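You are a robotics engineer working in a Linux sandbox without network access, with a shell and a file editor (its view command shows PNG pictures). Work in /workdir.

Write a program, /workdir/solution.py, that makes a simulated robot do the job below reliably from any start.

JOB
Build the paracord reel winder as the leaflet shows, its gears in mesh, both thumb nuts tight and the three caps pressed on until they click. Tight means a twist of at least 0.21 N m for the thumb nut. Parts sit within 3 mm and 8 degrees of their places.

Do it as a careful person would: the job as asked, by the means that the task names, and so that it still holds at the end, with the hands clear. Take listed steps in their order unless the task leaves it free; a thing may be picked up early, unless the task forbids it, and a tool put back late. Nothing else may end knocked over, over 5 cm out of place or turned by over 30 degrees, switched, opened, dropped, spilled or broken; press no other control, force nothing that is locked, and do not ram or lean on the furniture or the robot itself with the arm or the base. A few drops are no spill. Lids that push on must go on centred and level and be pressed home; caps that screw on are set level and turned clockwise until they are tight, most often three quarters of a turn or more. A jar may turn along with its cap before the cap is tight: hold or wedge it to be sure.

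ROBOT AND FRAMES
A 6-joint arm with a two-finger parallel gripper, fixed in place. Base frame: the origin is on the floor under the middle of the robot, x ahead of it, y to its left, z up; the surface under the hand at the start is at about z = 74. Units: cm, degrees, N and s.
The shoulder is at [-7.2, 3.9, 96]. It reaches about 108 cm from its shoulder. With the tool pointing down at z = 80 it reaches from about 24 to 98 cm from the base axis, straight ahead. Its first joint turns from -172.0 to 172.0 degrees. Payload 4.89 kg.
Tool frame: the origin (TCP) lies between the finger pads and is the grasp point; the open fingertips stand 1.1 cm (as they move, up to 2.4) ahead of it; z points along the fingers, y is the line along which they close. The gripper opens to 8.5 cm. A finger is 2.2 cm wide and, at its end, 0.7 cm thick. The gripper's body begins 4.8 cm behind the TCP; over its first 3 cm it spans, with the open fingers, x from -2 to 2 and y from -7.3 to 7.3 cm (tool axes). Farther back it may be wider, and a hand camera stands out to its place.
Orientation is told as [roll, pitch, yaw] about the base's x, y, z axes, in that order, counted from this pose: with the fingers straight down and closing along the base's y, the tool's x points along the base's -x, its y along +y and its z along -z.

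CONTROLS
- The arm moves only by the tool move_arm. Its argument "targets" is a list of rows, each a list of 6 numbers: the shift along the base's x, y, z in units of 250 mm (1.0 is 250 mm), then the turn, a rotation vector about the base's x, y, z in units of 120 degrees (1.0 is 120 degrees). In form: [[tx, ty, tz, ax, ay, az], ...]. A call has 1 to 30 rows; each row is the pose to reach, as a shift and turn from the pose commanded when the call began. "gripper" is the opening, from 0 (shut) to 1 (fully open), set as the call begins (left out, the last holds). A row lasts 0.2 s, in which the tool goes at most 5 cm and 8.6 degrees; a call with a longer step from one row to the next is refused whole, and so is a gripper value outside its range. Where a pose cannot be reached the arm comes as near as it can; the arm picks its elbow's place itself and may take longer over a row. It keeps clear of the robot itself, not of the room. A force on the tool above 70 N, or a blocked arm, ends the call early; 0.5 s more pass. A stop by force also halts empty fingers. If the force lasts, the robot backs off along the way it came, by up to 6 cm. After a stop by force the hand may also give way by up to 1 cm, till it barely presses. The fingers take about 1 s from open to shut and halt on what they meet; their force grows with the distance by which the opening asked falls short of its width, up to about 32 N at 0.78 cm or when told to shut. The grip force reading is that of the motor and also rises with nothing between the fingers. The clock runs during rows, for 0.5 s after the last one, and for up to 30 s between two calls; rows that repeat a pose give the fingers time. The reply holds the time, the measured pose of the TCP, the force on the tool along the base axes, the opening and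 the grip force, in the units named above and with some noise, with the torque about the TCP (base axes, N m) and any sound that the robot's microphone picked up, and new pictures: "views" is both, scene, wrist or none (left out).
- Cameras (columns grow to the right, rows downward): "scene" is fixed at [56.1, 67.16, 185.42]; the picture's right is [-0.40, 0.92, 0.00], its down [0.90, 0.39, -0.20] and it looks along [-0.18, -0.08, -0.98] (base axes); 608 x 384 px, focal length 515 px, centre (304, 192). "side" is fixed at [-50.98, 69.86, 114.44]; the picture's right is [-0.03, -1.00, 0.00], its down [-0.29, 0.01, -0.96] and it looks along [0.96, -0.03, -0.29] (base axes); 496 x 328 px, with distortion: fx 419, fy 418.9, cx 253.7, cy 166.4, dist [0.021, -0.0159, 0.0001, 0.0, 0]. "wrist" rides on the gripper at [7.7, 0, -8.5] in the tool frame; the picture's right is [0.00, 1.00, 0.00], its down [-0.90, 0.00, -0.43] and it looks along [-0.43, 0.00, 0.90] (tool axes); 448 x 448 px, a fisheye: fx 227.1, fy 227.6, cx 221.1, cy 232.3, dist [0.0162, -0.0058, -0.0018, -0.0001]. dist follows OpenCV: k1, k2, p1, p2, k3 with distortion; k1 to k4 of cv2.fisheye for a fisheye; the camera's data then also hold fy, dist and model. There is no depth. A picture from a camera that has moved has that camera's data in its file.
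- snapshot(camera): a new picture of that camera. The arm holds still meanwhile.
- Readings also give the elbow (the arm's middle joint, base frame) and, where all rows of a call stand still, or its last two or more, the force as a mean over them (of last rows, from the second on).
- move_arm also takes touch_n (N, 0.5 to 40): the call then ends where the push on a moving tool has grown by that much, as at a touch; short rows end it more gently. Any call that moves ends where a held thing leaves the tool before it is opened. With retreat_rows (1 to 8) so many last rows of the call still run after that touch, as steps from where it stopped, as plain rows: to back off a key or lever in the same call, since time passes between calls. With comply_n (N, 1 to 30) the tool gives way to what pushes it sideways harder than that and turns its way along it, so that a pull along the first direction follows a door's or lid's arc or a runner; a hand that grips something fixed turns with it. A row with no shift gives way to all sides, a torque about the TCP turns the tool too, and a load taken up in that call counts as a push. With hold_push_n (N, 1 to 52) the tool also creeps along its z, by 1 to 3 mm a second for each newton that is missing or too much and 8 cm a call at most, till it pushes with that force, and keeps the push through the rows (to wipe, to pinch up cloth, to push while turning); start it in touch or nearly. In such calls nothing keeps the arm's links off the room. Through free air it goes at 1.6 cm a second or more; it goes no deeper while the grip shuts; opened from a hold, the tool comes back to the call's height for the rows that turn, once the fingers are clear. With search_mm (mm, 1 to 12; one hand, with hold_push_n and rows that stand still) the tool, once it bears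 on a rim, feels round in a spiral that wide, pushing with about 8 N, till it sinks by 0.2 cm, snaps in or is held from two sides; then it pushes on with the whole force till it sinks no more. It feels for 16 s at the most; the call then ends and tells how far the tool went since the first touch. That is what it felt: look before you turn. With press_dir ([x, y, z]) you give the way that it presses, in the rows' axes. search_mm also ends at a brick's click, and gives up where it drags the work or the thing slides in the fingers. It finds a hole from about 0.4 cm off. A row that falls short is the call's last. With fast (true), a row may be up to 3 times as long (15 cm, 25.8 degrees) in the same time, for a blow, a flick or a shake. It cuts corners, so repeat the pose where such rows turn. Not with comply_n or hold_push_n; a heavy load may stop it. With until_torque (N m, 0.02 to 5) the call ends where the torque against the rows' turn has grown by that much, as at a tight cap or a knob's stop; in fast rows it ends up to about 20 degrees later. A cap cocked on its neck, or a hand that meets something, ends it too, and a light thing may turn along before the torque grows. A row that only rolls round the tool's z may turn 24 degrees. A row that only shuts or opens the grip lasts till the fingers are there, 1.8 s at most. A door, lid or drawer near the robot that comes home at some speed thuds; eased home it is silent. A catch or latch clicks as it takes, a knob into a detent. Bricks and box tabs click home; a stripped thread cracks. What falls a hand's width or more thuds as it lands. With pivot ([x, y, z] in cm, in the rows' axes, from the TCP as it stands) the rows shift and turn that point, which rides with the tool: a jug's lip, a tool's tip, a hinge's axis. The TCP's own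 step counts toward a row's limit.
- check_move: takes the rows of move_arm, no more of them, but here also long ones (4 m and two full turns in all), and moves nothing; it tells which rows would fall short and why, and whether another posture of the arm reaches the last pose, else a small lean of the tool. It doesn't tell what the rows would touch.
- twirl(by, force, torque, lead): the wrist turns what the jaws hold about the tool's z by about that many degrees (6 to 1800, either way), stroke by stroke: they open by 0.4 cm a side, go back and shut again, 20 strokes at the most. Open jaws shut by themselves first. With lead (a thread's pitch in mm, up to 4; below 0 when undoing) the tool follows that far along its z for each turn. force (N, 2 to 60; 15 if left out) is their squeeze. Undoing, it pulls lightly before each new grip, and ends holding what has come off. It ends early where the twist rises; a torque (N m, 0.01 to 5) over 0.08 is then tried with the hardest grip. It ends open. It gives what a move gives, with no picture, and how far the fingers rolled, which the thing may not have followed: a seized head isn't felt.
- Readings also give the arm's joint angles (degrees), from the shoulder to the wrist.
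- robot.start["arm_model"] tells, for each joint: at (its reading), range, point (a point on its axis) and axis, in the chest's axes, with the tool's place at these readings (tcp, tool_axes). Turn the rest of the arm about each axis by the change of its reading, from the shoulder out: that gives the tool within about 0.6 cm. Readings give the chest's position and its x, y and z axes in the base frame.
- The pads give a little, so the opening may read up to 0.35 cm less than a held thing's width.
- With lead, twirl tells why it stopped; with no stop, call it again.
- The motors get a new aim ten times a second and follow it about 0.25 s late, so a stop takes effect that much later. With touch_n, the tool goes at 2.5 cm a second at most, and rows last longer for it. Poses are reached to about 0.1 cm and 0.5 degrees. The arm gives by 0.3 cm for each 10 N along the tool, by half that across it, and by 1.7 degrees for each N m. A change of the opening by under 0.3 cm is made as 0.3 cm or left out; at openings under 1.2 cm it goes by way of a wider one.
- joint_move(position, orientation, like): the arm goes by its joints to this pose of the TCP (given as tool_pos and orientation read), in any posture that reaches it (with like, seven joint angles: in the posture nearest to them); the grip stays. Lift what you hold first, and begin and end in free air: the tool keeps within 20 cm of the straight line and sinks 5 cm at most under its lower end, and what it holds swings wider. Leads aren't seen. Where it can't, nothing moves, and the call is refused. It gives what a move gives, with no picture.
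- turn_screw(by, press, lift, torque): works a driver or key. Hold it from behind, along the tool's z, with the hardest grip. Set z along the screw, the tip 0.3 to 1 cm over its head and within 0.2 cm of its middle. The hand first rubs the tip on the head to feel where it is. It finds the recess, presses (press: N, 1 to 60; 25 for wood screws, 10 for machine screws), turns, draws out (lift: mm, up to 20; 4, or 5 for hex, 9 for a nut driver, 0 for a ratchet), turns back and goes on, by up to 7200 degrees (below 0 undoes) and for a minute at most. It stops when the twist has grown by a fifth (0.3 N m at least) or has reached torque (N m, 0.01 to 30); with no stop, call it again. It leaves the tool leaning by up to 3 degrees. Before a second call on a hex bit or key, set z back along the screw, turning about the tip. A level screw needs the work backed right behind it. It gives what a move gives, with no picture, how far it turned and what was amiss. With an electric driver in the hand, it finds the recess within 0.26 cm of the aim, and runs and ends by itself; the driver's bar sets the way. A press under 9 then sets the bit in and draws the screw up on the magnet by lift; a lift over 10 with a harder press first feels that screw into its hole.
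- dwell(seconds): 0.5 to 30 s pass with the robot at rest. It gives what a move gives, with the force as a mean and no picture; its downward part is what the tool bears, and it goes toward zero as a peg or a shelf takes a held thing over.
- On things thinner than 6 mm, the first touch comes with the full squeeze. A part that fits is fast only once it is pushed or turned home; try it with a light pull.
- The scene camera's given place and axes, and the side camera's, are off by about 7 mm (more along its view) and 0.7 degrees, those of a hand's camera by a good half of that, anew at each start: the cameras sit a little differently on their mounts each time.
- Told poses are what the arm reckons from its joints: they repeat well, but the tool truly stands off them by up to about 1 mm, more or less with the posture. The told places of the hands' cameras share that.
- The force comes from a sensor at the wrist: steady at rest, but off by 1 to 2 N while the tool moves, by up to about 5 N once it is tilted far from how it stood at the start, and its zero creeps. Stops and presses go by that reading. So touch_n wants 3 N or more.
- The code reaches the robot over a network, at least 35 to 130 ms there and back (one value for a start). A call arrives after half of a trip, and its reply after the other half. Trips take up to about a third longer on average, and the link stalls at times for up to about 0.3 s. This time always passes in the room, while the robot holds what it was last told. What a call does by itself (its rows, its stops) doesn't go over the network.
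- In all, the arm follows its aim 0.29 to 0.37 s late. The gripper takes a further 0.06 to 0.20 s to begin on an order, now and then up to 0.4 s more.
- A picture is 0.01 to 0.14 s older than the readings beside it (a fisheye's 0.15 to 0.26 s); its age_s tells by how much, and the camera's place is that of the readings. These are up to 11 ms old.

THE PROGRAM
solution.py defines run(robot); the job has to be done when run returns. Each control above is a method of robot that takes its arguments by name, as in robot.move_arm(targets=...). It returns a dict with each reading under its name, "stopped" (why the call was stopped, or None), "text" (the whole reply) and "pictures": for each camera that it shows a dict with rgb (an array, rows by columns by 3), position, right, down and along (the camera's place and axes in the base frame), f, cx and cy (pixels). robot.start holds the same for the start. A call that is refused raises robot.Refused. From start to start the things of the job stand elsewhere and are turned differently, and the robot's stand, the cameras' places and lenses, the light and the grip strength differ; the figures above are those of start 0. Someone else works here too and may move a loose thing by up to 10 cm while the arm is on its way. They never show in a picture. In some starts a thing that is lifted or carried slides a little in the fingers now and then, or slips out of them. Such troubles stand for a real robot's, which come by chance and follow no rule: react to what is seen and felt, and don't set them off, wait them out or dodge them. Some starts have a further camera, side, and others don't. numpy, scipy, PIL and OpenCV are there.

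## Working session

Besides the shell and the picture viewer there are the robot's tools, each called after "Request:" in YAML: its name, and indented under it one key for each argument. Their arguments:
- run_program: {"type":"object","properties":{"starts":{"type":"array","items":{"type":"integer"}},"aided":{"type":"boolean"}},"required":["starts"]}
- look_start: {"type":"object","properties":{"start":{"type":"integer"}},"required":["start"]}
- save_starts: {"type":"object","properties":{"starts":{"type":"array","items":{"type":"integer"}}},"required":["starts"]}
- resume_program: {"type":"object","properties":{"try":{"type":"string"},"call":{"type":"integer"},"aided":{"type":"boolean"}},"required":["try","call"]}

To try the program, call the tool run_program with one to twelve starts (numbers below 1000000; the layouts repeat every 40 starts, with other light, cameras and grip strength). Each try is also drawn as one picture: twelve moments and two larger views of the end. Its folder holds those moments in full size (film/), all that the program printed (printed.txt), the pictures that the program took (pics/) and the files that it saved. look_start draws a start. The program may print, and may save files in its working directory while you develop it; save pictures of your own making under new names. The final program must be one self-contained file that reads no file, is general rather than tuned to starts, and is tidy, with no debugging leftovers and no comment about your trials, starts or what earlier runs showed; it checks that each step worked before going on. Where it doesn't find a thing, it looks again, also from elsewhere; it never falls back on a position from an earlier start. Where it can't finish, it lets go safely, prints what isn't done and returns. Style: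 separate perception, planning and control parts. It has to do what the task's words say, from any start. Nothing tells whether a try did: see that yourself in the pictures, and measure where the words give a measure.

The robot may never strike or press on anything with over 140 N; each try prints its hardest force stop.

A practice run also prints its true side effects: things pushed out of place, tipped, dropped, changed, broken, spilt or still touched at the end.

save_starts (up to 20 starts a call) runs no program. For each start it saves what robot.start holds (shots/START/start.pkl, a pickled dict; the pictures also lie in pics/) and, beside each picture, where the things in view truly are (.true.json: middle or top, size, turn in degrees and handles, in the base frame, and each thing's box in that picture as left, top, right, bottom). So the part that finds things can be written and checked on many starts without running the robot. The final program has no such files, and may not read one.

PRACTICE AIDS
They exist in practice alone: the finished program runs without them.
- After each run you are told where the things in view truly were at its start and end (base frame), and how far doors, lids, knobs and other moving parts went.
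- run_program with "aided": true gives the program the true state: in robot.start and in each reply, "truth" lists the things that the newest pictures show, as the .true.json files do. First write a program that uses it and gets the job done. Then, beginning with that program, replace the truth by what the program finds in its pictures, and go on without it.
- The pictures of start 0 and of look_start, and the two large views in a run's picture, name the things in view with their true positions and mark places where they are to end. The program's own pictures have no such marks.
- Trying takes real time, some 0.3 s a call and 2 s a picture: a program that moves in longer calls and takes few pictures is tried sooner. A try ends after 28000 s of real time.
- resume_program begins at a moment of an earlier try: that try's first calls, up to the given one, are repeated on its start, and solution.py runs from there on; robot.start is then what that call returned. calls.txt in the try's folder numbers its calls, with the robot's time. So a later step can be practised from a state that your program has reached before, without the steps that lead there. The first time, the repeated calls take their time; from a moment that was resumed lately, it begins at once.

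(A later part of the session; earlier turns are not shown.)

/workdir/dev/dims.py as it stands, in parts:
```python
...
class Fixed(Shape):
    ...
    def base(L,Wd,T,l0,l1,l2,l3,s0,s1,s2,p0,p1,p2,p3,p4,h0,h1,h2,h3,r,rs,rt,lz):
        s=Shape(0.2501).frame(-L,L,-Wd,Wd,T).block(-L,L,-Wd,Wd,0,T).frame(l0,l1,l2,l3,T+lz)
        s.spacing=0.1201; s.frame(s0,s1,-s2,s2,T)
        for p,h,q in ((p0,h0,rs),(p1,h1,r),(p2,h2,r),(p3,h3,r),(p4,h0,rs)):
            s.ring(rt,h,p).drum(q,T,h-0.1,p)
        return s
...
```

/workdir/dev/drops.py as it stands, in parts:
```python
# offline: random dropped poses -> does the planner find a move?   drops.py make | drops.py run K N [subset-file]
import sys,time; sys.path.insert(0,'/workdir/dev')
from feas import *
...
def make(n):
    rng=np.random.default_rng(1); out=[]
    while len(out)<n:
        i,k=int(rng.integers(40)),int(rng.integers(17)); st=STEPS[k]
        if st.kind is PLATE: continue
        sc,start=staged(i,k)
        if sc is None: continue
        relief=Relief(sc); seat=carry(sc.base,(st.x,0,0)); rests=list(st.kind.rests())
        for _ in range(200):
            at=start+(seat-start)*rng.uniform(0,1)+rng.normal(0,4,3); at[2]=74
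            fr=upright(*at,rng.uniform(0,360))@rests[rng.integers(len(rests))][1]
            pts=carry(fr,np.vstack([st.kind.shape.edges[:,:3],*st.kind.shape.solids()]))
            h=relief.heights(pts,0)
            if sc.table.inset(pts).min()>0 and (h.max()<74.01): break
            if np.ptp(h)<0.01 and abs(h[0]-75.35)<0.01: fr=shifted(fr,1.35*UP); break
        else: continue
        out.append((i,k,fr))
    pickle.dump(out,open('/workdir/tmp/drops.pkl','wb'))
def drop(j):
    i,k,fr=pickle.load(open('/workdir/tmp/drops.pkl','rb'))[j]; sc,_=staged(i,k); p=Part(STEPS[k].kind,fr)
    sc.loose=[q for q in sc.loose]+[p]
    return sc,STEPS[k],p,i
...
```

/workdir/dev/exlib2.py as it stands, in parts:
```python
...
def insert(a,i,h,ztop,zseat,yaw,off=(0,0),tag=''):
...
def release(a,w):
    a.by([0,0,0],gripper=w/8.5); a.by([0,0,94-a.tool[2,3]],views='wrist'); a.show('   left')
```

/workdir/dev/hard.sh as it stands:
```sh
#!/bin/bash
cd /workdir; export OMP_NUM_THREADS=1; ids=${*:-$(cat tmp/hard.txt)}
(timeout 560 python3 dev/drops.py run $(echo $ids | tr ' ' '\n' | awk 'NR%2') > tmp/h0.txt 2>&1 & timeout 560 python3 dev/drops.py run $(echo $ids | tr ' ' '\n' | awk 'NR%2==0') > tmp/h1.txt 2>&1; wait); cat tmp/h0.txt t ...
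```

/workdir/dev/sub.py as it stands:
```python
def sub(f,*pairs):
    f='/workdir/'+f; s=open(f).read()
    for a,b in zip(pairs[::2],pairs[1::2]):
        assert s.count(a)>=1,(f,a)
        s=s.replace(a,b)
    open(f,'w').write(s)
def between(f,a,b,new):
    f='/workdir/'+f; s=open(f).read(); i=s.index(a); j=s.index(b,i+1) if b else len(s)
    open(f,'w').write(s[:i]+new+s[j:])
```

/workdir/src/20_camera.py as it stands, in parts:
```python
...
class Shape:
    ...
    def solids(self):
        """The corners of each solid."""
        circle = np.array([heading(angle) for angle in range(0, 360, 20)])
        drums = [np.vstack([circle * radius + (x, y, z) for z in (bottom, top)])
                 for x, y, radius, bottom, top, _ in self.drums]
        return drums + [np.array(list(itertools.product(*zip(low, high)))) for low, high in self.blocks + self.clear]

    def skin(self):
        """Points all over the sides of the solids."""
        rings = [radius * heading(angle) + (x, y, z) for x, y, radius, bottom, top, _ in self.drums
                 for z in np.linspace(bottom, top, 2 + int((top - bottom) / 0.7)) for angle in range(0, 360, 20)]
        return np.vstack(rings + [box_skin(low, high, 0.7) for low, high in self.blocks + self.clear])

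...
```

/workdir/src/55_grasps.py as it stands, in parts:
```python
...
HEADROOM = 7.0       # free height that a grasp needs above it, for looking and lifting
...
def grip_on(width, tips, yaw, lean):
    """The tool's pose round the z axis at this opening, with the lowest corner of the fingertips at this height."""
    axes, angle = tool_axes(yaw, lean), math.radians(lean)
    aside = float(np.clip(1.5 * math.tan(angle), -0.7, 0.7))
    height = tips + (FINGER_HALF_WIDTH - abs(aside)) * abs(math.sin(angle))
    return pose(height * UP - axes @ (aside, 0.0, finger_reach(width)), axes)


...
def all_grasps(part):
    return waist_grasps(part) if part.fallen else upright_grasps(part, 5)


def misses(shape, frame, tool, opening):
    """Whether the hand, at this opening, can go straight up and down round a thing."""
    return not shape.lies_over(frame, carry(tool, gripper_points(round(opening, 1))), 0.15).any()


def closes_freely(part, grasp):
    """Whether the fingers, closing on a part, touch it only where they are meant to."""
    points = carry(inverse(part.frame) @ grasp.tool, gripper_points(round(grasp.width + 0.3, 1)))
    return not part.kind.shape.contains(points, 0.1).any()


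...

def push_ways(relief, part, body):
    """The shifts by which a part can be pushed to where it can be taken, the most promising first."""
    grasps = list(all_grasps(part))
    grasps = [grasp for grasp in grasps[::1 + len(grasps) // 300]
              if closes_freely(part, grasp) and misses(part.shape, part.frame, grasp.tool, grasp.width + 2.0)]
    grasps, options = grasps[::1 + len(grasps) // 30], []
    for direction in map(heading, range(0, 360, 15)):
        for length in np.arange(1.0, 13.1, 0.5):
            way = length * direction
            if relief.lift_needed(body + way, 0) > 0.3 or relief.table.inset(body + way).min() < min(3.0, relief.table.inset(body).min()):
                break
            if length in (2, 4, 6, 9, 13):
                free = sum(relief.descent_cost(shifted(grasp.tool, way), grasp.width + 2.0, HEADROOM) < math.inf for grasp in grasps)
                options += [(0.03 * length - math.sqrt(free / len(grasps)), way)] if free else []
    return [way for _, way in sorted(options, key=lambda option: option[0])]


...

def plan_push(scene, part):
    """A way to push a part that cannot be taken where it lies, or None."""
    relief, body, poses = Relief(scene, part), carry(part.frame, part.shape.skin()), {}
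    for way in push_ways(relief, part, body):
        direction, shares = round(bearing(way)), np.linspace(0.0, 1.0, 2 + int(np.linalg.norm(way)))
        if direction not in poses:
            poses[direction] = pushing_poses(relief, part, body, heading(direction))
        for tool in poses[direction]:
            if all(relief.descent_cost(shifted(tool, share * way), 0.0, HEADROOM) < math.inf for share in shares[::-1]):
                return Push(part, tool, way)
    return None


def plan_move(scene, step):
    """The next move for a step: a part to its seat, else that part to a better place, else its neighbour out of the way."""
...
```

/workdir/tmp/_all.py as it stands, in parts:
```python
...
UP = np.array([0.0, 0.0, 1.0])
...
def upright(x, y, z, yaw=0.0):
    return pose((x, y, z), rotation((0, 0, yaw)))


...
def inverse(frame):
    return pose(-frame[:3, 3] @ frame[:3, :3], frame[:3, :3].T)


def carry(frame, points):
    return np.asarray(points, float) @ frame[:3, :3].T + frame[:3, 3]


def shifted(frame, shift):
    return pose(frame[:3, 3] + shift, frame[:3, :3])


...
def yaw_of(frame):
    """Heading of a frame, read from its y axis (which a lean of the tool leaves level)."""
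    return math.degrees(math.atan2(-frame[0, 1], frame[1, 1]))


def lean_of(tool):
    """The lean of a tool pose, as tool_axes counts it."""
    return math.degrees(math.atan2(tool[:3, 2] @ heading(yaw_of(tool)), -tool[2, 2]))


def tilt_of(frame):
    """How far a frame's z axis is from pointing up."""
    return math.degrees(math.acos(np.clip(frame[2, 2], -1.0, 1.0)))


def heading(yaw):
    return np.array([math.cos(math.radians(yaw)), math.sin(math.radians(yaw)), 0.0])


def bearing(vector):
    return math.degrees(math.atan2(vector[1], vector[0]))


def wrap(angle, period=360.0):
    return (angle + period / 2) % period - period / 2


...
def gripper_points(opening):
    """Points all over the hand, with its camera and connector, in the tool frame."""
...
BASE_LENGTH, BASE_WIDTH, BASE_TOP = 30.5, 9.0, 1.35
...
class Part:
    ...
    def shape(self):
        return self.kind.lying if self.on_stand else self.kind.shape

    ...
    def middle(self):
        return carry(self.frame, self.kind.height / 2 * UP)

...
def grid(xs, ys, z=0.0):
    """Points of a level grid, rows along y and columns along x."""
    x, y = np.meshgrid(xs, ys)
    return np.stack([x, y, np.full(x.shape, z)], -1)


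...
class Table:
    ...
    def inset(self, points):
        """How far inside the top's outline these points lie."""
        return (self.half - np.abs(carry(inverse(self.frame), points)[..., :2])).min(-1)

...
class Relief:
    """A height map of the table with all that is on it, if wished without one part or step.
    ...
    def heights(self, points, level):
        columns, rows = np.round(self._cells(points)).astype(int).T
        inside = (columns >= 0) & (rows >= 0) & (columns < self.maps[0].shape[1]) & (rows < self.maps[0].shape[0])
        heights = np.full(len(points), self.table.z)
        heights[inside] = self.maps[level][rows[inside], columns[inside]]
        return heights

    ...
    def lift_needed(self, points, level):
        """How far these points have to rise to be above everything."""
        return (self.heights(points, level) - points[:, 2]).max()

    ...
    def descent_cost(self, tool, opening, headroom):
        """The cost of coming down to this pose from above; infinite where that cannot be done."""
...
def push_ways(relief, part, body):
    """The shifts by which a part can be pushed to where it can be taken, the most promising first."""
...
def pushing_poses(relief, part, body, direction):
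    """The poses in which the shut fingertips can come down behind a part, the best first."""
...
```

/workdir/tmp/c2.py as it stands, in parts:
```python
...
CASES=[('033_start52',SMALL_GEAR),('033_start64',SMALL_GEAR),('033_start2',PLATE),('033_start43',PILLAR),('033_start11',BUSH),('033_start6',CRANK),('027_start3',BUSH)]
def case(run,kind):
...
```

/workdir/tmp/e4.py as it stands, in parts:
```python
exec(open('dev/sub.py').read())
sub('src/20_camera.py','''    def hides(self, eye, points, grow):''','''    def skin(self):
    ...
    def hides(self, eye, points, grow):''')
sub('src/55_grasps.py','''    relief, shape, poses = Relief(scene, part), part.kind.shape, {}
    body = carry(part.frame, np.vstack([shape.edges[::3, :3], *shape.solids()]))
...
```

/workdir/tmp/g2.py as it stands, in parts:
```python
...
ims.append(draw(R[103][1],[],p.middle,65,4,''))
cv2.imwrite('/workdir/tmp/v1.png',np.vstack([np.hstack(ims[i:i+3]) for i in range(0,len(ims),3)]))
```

```bash
cd /workdir; cat > tmp/w2.py <<'E'
import sys; sys.path.insert(0,'/workdir/dev')
from drops import *
ims=[]
for j in map(int,sys.argv[1:]):
    sc,st,p,i=drop(j); relief=Relief(sc,p); body=carry(p.frame,p.shape.skin())
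    ways=push_ways(relief,p,body); dirs=sorted({round(bearing(w)) for w in ways})
    print(j,p.kind.name,'ways',len(ways),'poses',{round(wrap(d-yaw_of(sc.table.frame))):len(pushing_poses(relief,p,body,heading(d))) for d in dirs})
    g=carry(upright(*p.middle,yaw_of(sc.table.frame)),grid(np.arange(-16,16,0.1),np.arange(16,-16,-0.1))).reshape(-1,3)
    h=(relief.heights(g,0)-74).reshape(320,320); im=cv2.applyColorMap(np.clip(np.sqrt(np.maximum(h,0))*70,0,255).astype(np.uint8),cv2.COLORMAP_VIRIDIS)
    im[(sc.table.inset(g)<0).reshape(320,320)]=(90,90,90)
    for q in carry(inverse(upright(*p.middle,yaw_of(sc.table.frame))),body): cv2.circle(im,(int(160+q[0]*10),int(160-q[1]*10)),1,(0,0,255),-1)
    cv2.putText(im,str(j),(4,14),0,0.5,(255,255,255)); ims.append(im)
while len(ims)%4: ims.append(ims[0]*0)
cv2.imwrite('/workdir/tmp/v1.png',np.vstack([np.hstack(ims[i:i+4]) for i in range(0,len(ims),4)]))
E
OMP_NUM_THREADS=1 python3 tmp/w2.py 20 38 37 157 18 118 206 113 379 192 171 7
```

```text
20 cord guide ways 22 poses {-120: 0, -105: 0, -90: 0, -75: 0, -135: 0}
38 bush ways 0 poses {}
37 bush ways 23 poses {15: 0, 30: 0, 45: 0, 60: 0, 75: 0, 90: 0, 105: 0, 120: 0, 135: 0, 150: 0, 165: 0, 180: 0}
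157 cap ways 2 poses {-75: 0, -45: 0}
18 cord guide ways 0 poses {}
118 bush ways 0 poses {}
206 bush ways 13 poses {-90: 81, 45: 0, 75: 0, 90: 2, 105: 0, 120: 0, 135: 0, 150: 0, 165: 0}
113 cord guide ways 6 poses {-45: 0, -30: 0}
379 cord guide ways 4 poses {15: 0, 30: 0}
192 bush ways 0 poses {}
171 bush ways 0 poses {}
7 cap ways 0 poses {}
```

View /workdir/tmp/v1.png

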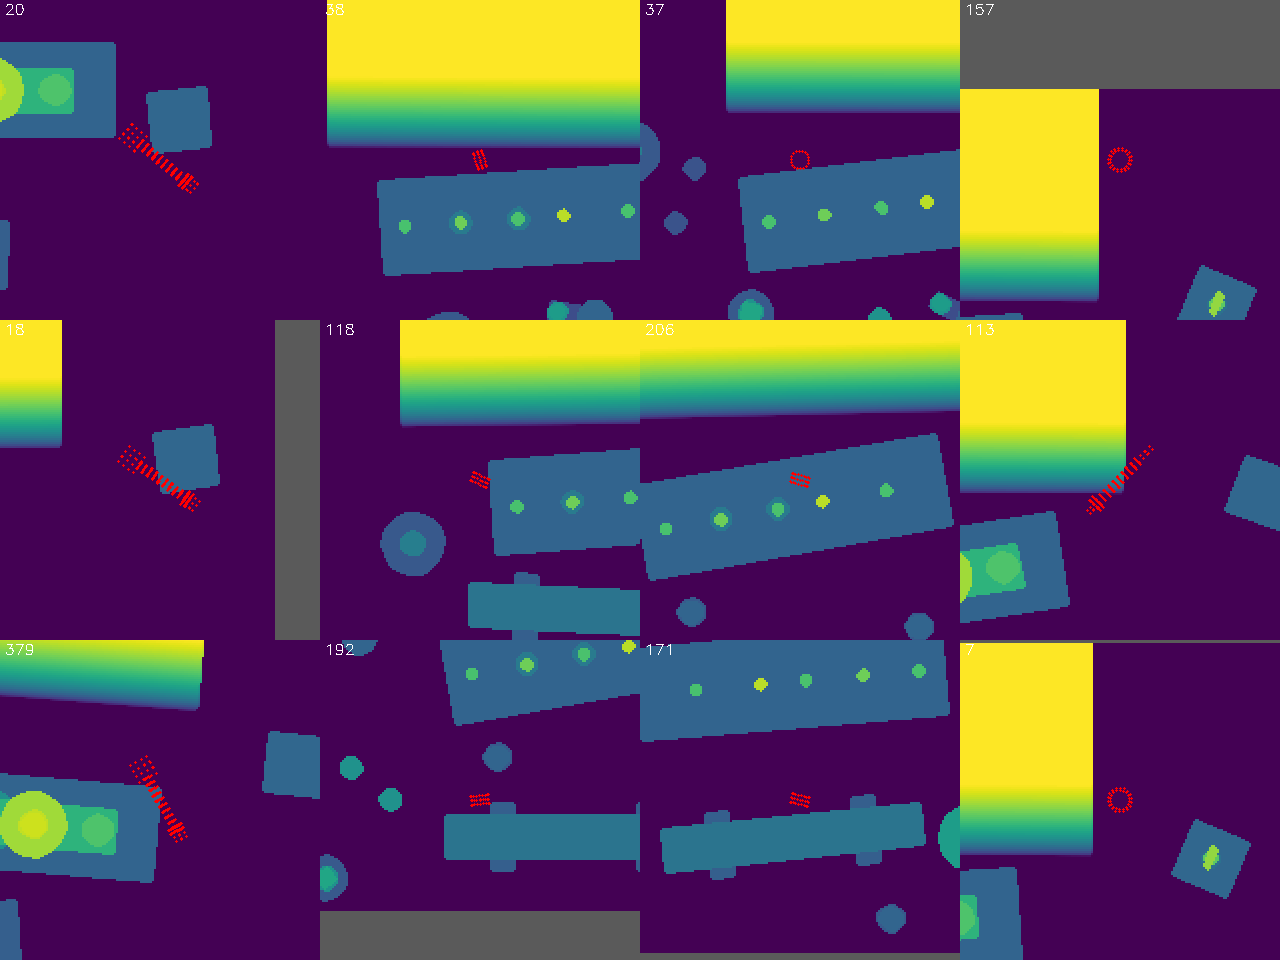

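```bash
cd /workdir && cat > tmp/e5.py <<'E'
exec(open('dev/sub.py').read())
f='src/55_grasps.py'
between(f,'def push_ways(relief, part, body):','def plan_push(','''def sample_grasps(part, floor, count=30):
    """A few of the ways in which a part could be taken if it lay in the open at this height."""
    grasps = list(all_grasps(part))
    mixed = (grasps[index] for index in np.random.default_rng(0).permutation(len(grasps)))
    return list(itertools.islice((grasp for grasp in mixed if carry(grasp.tool, gripper_points(round(grasp.width, 1)))[:, 2].min() > floor + 0.1
                                  and closes_freely(part, grasp) and misses(part.shape, part.frame, grasp.tool, grasp.width + 2.0)), count))


def push_ways(relief, part, body):
    """The shifts by which a part can be pushed to where it can be taken, the most promising first."""
    grasps, options = sample_grasps(part, body[:, 2].min()), []
    inset = min(3.0, relief.table.inset(body).min())
    for direction in map(heading, range(0, 360, 10)):
        for length in np.arange(1.0, 13.1, 0.5):
            way = length * direction
            if relief.lift_needed(body + way, 0) > 0.3 or relief.table.inset(body + way).min() < inset:
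                break
            if length in (2, 4, 6, 9, 13):
                free = sum(relief.descent_cost(shifted(grasp.tool, way), grasp.width + 2.0, HEADROOM) < math.inf for grasp in grasps)
                options += [(0.03 * length - math.sqrt(free / len(grasps)), way)] if free else []
    return [way for _, way in sorted(options, key=lambda option: option[0])]


def pushing_poses(relief, part, body, direction):
    """The poses in which the shut fingertips can come down behind a part, the best first."""
    offsets, left, options = body - part.middle, np.cross(UP, direction), []
    behind = -(offsets[np.abs(offsets @ left) < 1.6] @ direction).min()
    heights = [z for z in body[:, 2].min() + (0.2, 0.8, BASE_TOP + 0.2) if z < body[:, 2].max() - 0.4]
    for (rank, z), turn, lean in itertools.product(enumerate(heights), range(0, 360, 15), (0, -15, 15, -30, 30, -45)):
        grip = grip_on(0.0, 0.0, round(bearing(direction)) + turn, lean)
        fingers = carry(grip, gripper_points(0.0))
        ahead = (fingers[fingers[:, 2] < min(body[:, 2].max() - z, 2.5)] @ direction).max()
        for aside in (0.0, -0.6, 0.6) if turn % 90 == 0 else (0.0,):
            tool = shifted(grip, (*part.middle[:2], z) - (behind + ahead + 0.3) * direction + aside * left)
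            cost = relief.descent_cost(tool, 0.0, HEADROOM)
            if cost < math.inf and misses(part.shape, part.frame, tool, 0.0):
                options.append((cost + rank + 3 * abs(aside) + abs(lean) / 15 + abs(wrap(turn, 90)) / 15, tool))
    return [tool for _, tool in sorted(options, key=lambda option: option[0])]


''')
sub('dev/drops.py',"pts=carry(fr,np.vstack([st.kind.shape.edges[:,:3],*st.kind.shape.solids()]))","pts=carry(fr,st.kind.shape.skin())")
E
python3 tmp/e5.py; dev/hard.sh 38 37 157 118 206 192 171 7 20 379; cat > tmp/c3.py <<'E'
exec(open('/workdir/tmp/c2.py').read().split("if __name__")[0])
import time
for run,kind in CASES:
    R,sc,step,p=case(run,kind); t=time.time(); m=plan_move(sc,step)
    print(run,kind.name,None if m is None else ('push',m.way@sc.base[:3,:3],round(lean_of(m.tool))) if isinstance(m,Push) else (m.part.kind.name,m.to_seat,round(lean_of(m.grasp.tool)),m.grasp.width,round(tilt_of(m.release.frame))),'%.0fs'%(time.time()-t),flush=True)
E
OMP_NUM_THREADS=1 python3 tmp/c3.py
```

```text
38 L16 bush t90 push:13/lean15 base [-4.9  6.1  0.9] leaf [-6.4 -1.7] r79 1s
157 L16 cap t0 NONE base [26.4 19.3  0.7] leaf [23.9 13.7] r93 12s
206 L36 bush t90 push:2/lean-30 base [1.2 2.4 2.2] leaf [ 1. -7.] r71 4s
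171 L32 bush t90 push:13/lean0 base [ 0.  12.   0.9] leaf [  2.9 -21.6] r57 3s
20 L11 cord_guide t93 NONE base [20.  -7.   0.6] leaf [ 22.3 -18.3] r61 2s
37 L25 bush t0 push:9/lean15 base [-9.   5.7  0.4] leaf [-14.2  -5.1] r80 5s
118 L17 bush t90 push:2/lean-15 base [-16.4   2.9   0.9] leaf [-13.9  -5.8] r81 4s
192 L36 bush t90 push:9/lean-15 base [-14.3 -12.6   0.9] leaf [-12.  -24.1] r55 2s
7 L16 cap t180 push:9/lean-45 base [26.4 10.6  0.7] leaf [24.6  5.1] r85 3s
379 L20 cord_guide t93 NONE base [15.4  3.5  0.6] leaf [18.6 -9.6] r67 2s
033_start52 small gear ('small gear', False, 45, 4.02, 27) 2s
033_start64 small gear ('small gear', False, 45, 4.02, 28) 1s
033_start2 bridge plate None 1s
033_start43 pillar ('pillar', False, 30, 1.8, 175) 1s
033_start11 bush ('bush', False, -5, 0.87, 90) 3s
033_start6 crank None 3s
027_start3 bush None 6s
```

```bash
cd /workdir && ls && wc -l src/*.py && cat build.sh
```

```text
bak
build.sh
dev
pics
runs
shots
solution.py
src
start0
tmp
    17 src/00_head.py
    86 src/10_geometry.py
    54 src/15_gripper.py
   300 src/20_camera.py
   229 src/25_kit.py
   144 src/30_site.py
   409 src/35_parts.py
   189 src/50_planning.py
   310 src/55_grasps.py
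   145 src/60_control.py
   361 src/65_handling.py
   151 src/70_job.py
  2395 total
#!/bin/bash
# build.sh [extra files]: concatenates the sources (and a dev file) into solution.py
cd /workdir; python3 - "$@" <<'PY'
import sys,glob
fs=sorted(glob.glob('src/*.py'))+sys.argv[1:]
open('solution.py','w').write('\n\n\n'.join(open(f).read().strip('\n') for f in fs)+'\n')
PY
python3 -c "import ast;ast.parse(open('/workdir/solution.py').read())"
```

```bash
cd /workdir && cat src/70_job.py
```

```text
# ----------------------------------------------------------------------------------------------
# The job
# ----------------------------------------------------------------------------------------------

MOST_ROUNDS = 20     # for one step


class Builder:
    """Takes the leaflet's steps one by one."""

    def __init__(self, robot):
        self.arm = Arm(robot)
        self.lookout = Lookout(self.arm)
        self.scene = self.lookout.scene
        self.hand = Hand(self.arm, self.scene)
        self.base_moved = False
        self.done = []

    def get_ready(self):
        """Finds everything, and feels for the base's height, on which all else rests."""
        scene = self.scene
        close = self.lookout.survey()
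        proud = self.hand.press(carry(scene.base, (*BASE_TOUCH, BASE_TOP)), 6.0)
        scene.raise_all(proud)
        self.lookout.calibrate(close)

    def aim_at(self, part, grasp):
        """Looks at the part from over its grasp and corrects both; tells whether the grasp still holds good."""
        self.hand.go(shifted(grasp.tool, HEADROOM * UP), grasp.opening, "wrist")
        view = self.arm.view()
        if not self.lookout.review(view):
            return False
        seen, _ = fit_part(part, [view], self.scene, self.scene.screens(part), 0.3)
        if seen is None:
            return True
        moved = gap(seen.position, part.position)
        grasp.tool, part.frame = seen.frame @ inverse(part.frame) @ grasp.tool, seen.frame
        return moved < 0.4

    def advance(self, step):
        """Moves one part for this step: to its seat if it can, else to a better place on the table."""
        move = plan_move(self.scene, step)
        if move is None:
            raise Impasse(f"the hand cannot get at the {step.kind.name}")
        if isinstance(move, Push):
            self.hand.push(move)
        elif self.aim_at(move.part, move.grasp):
            self.hand.take(move.part, move.grasp)
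            if move.to_seat:
                self.install(step, move.release)
            else:
                self.hand.set_down(move.release)

    def install(self, step, release):
        """Sets the held part on its seat and sees that it stays there; the caps and the guide are felt for later."""
        arm, hand, scene = self.arm, self.hand, self.scene
        goal = hand.hover(step, release.frame)
        if goal is None:
            self.base_moved = True
            raise Trouble("the base is not where it was")
        arm.heard = ""
        hand.lower(step, goal)
        if step.kind is CAP and "snap" not in arm.heard:
            arm.sink(0.8, 16.0, 0.1)
        hand.let_go(release.opening, "wrist")
        if step.kind in (CAP, GUIDE) or is_seated(step, arm.view(), scene):
            scene.lost.pop()
            scene.built[step] = step.seat

    def secure(self, step):
        """Does what a part needs once it is on its seat."""
        if step.kind is PLATE:
            self.hand.seat_plate(step)
        elif step.kind is NUT:
            self.hand.screw_down(step)
        elif step.kind is CAP and "snap" not in self.arm.heard:
            self.hand.press_cap(step)
        elif step.kind is GUIDE:
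            self.hand.seat_guide(step)

    def find_lost(self, step):
        """Looks for each part that is not known to be in its place; that of this step may turn out to be on its seat."""
        scene = self.scene
        while scene.lost:
            part = self.lookout.search(scene.lost[0], step)
            lost = scene.lost.pop(0)
            if part is None:
                scene.missing.append(lost)
            elif step.holds(part.kind, inverse(scene.base) @ part.frame):
                scene.built[step] = step.seat
            else:
                scene.loose.append(part)

    def regain(self, step):
        """Empties the hand and brings the scene up to date; a missing part is looked for again once it is needed."""
        scene = self.scene
        if self.hand.part:
            self.hand.get_free()
        if self.base_moved:
            self.lookout.relocate_base()
            self.base_moved = False
        for _ in range(2):
            self.find_lost(step)
            if step in scene.built or any(part.kind is step.kind for part in scene.loose):
                return
            scene.lost, scene.missing = scene.missing, []
        raise Impasse(f"a {step.kind.name} is not to be found")

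    def complete(self, step):
        scene, reason = self.scene, f"the {step.kind.name} does not get to its place"
        for _ in range(MOST_ROUNDS):
            try:
                self.regain(step)
                if step not in scene.built:
                    self.advance(step)
                if step in scene.built:
                    self.secure(step)
                    self.done.append(step)
                    return
            except Trouble as trouble:
                reason = str(trouble)
                if scene.built.pop(step, None) is not None:
                    self.arm.rise(HEADROOM)
                    scene.lost.append(Part(step.kind, scene.base @ step.seat))
        raise Impasse(reason)

    def withdraw(self):
        """Sets down whatever is in the hand and takes the hand clear of the work."""
        with contextlib.suppress(Trouble, Impasse):
            if self.hand.part:
                self.hand.get_free()
        with contextlib.suppress(Trouble):
            if self.hand.part:
                self.arm.sink(self.arm.tool[2, 3] - self.scene.table.z, 5.0, 0.4)
                self.hand.let_go(self.hand.grasp.width + 1.0)
            if self.scene.base is not None:
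                self.lookout.look_at(self.scene.base[:3, 3], 36.0, 24.0)


def run(robot):
    builder = None
    try:
        builder = Builder(robot)
        builder.get_ready()
        for step in STEPS:
            builder.complete(step)
    except (Trouble, Impasse) as reason:
        left = [step.kind.name for step in STEPS if builder is None or step not in builder.done]
        print(f"Stopped because {reason}. Not fitted: {', '.join(left)}.")
    if builder:
        builder.withdraw()
```

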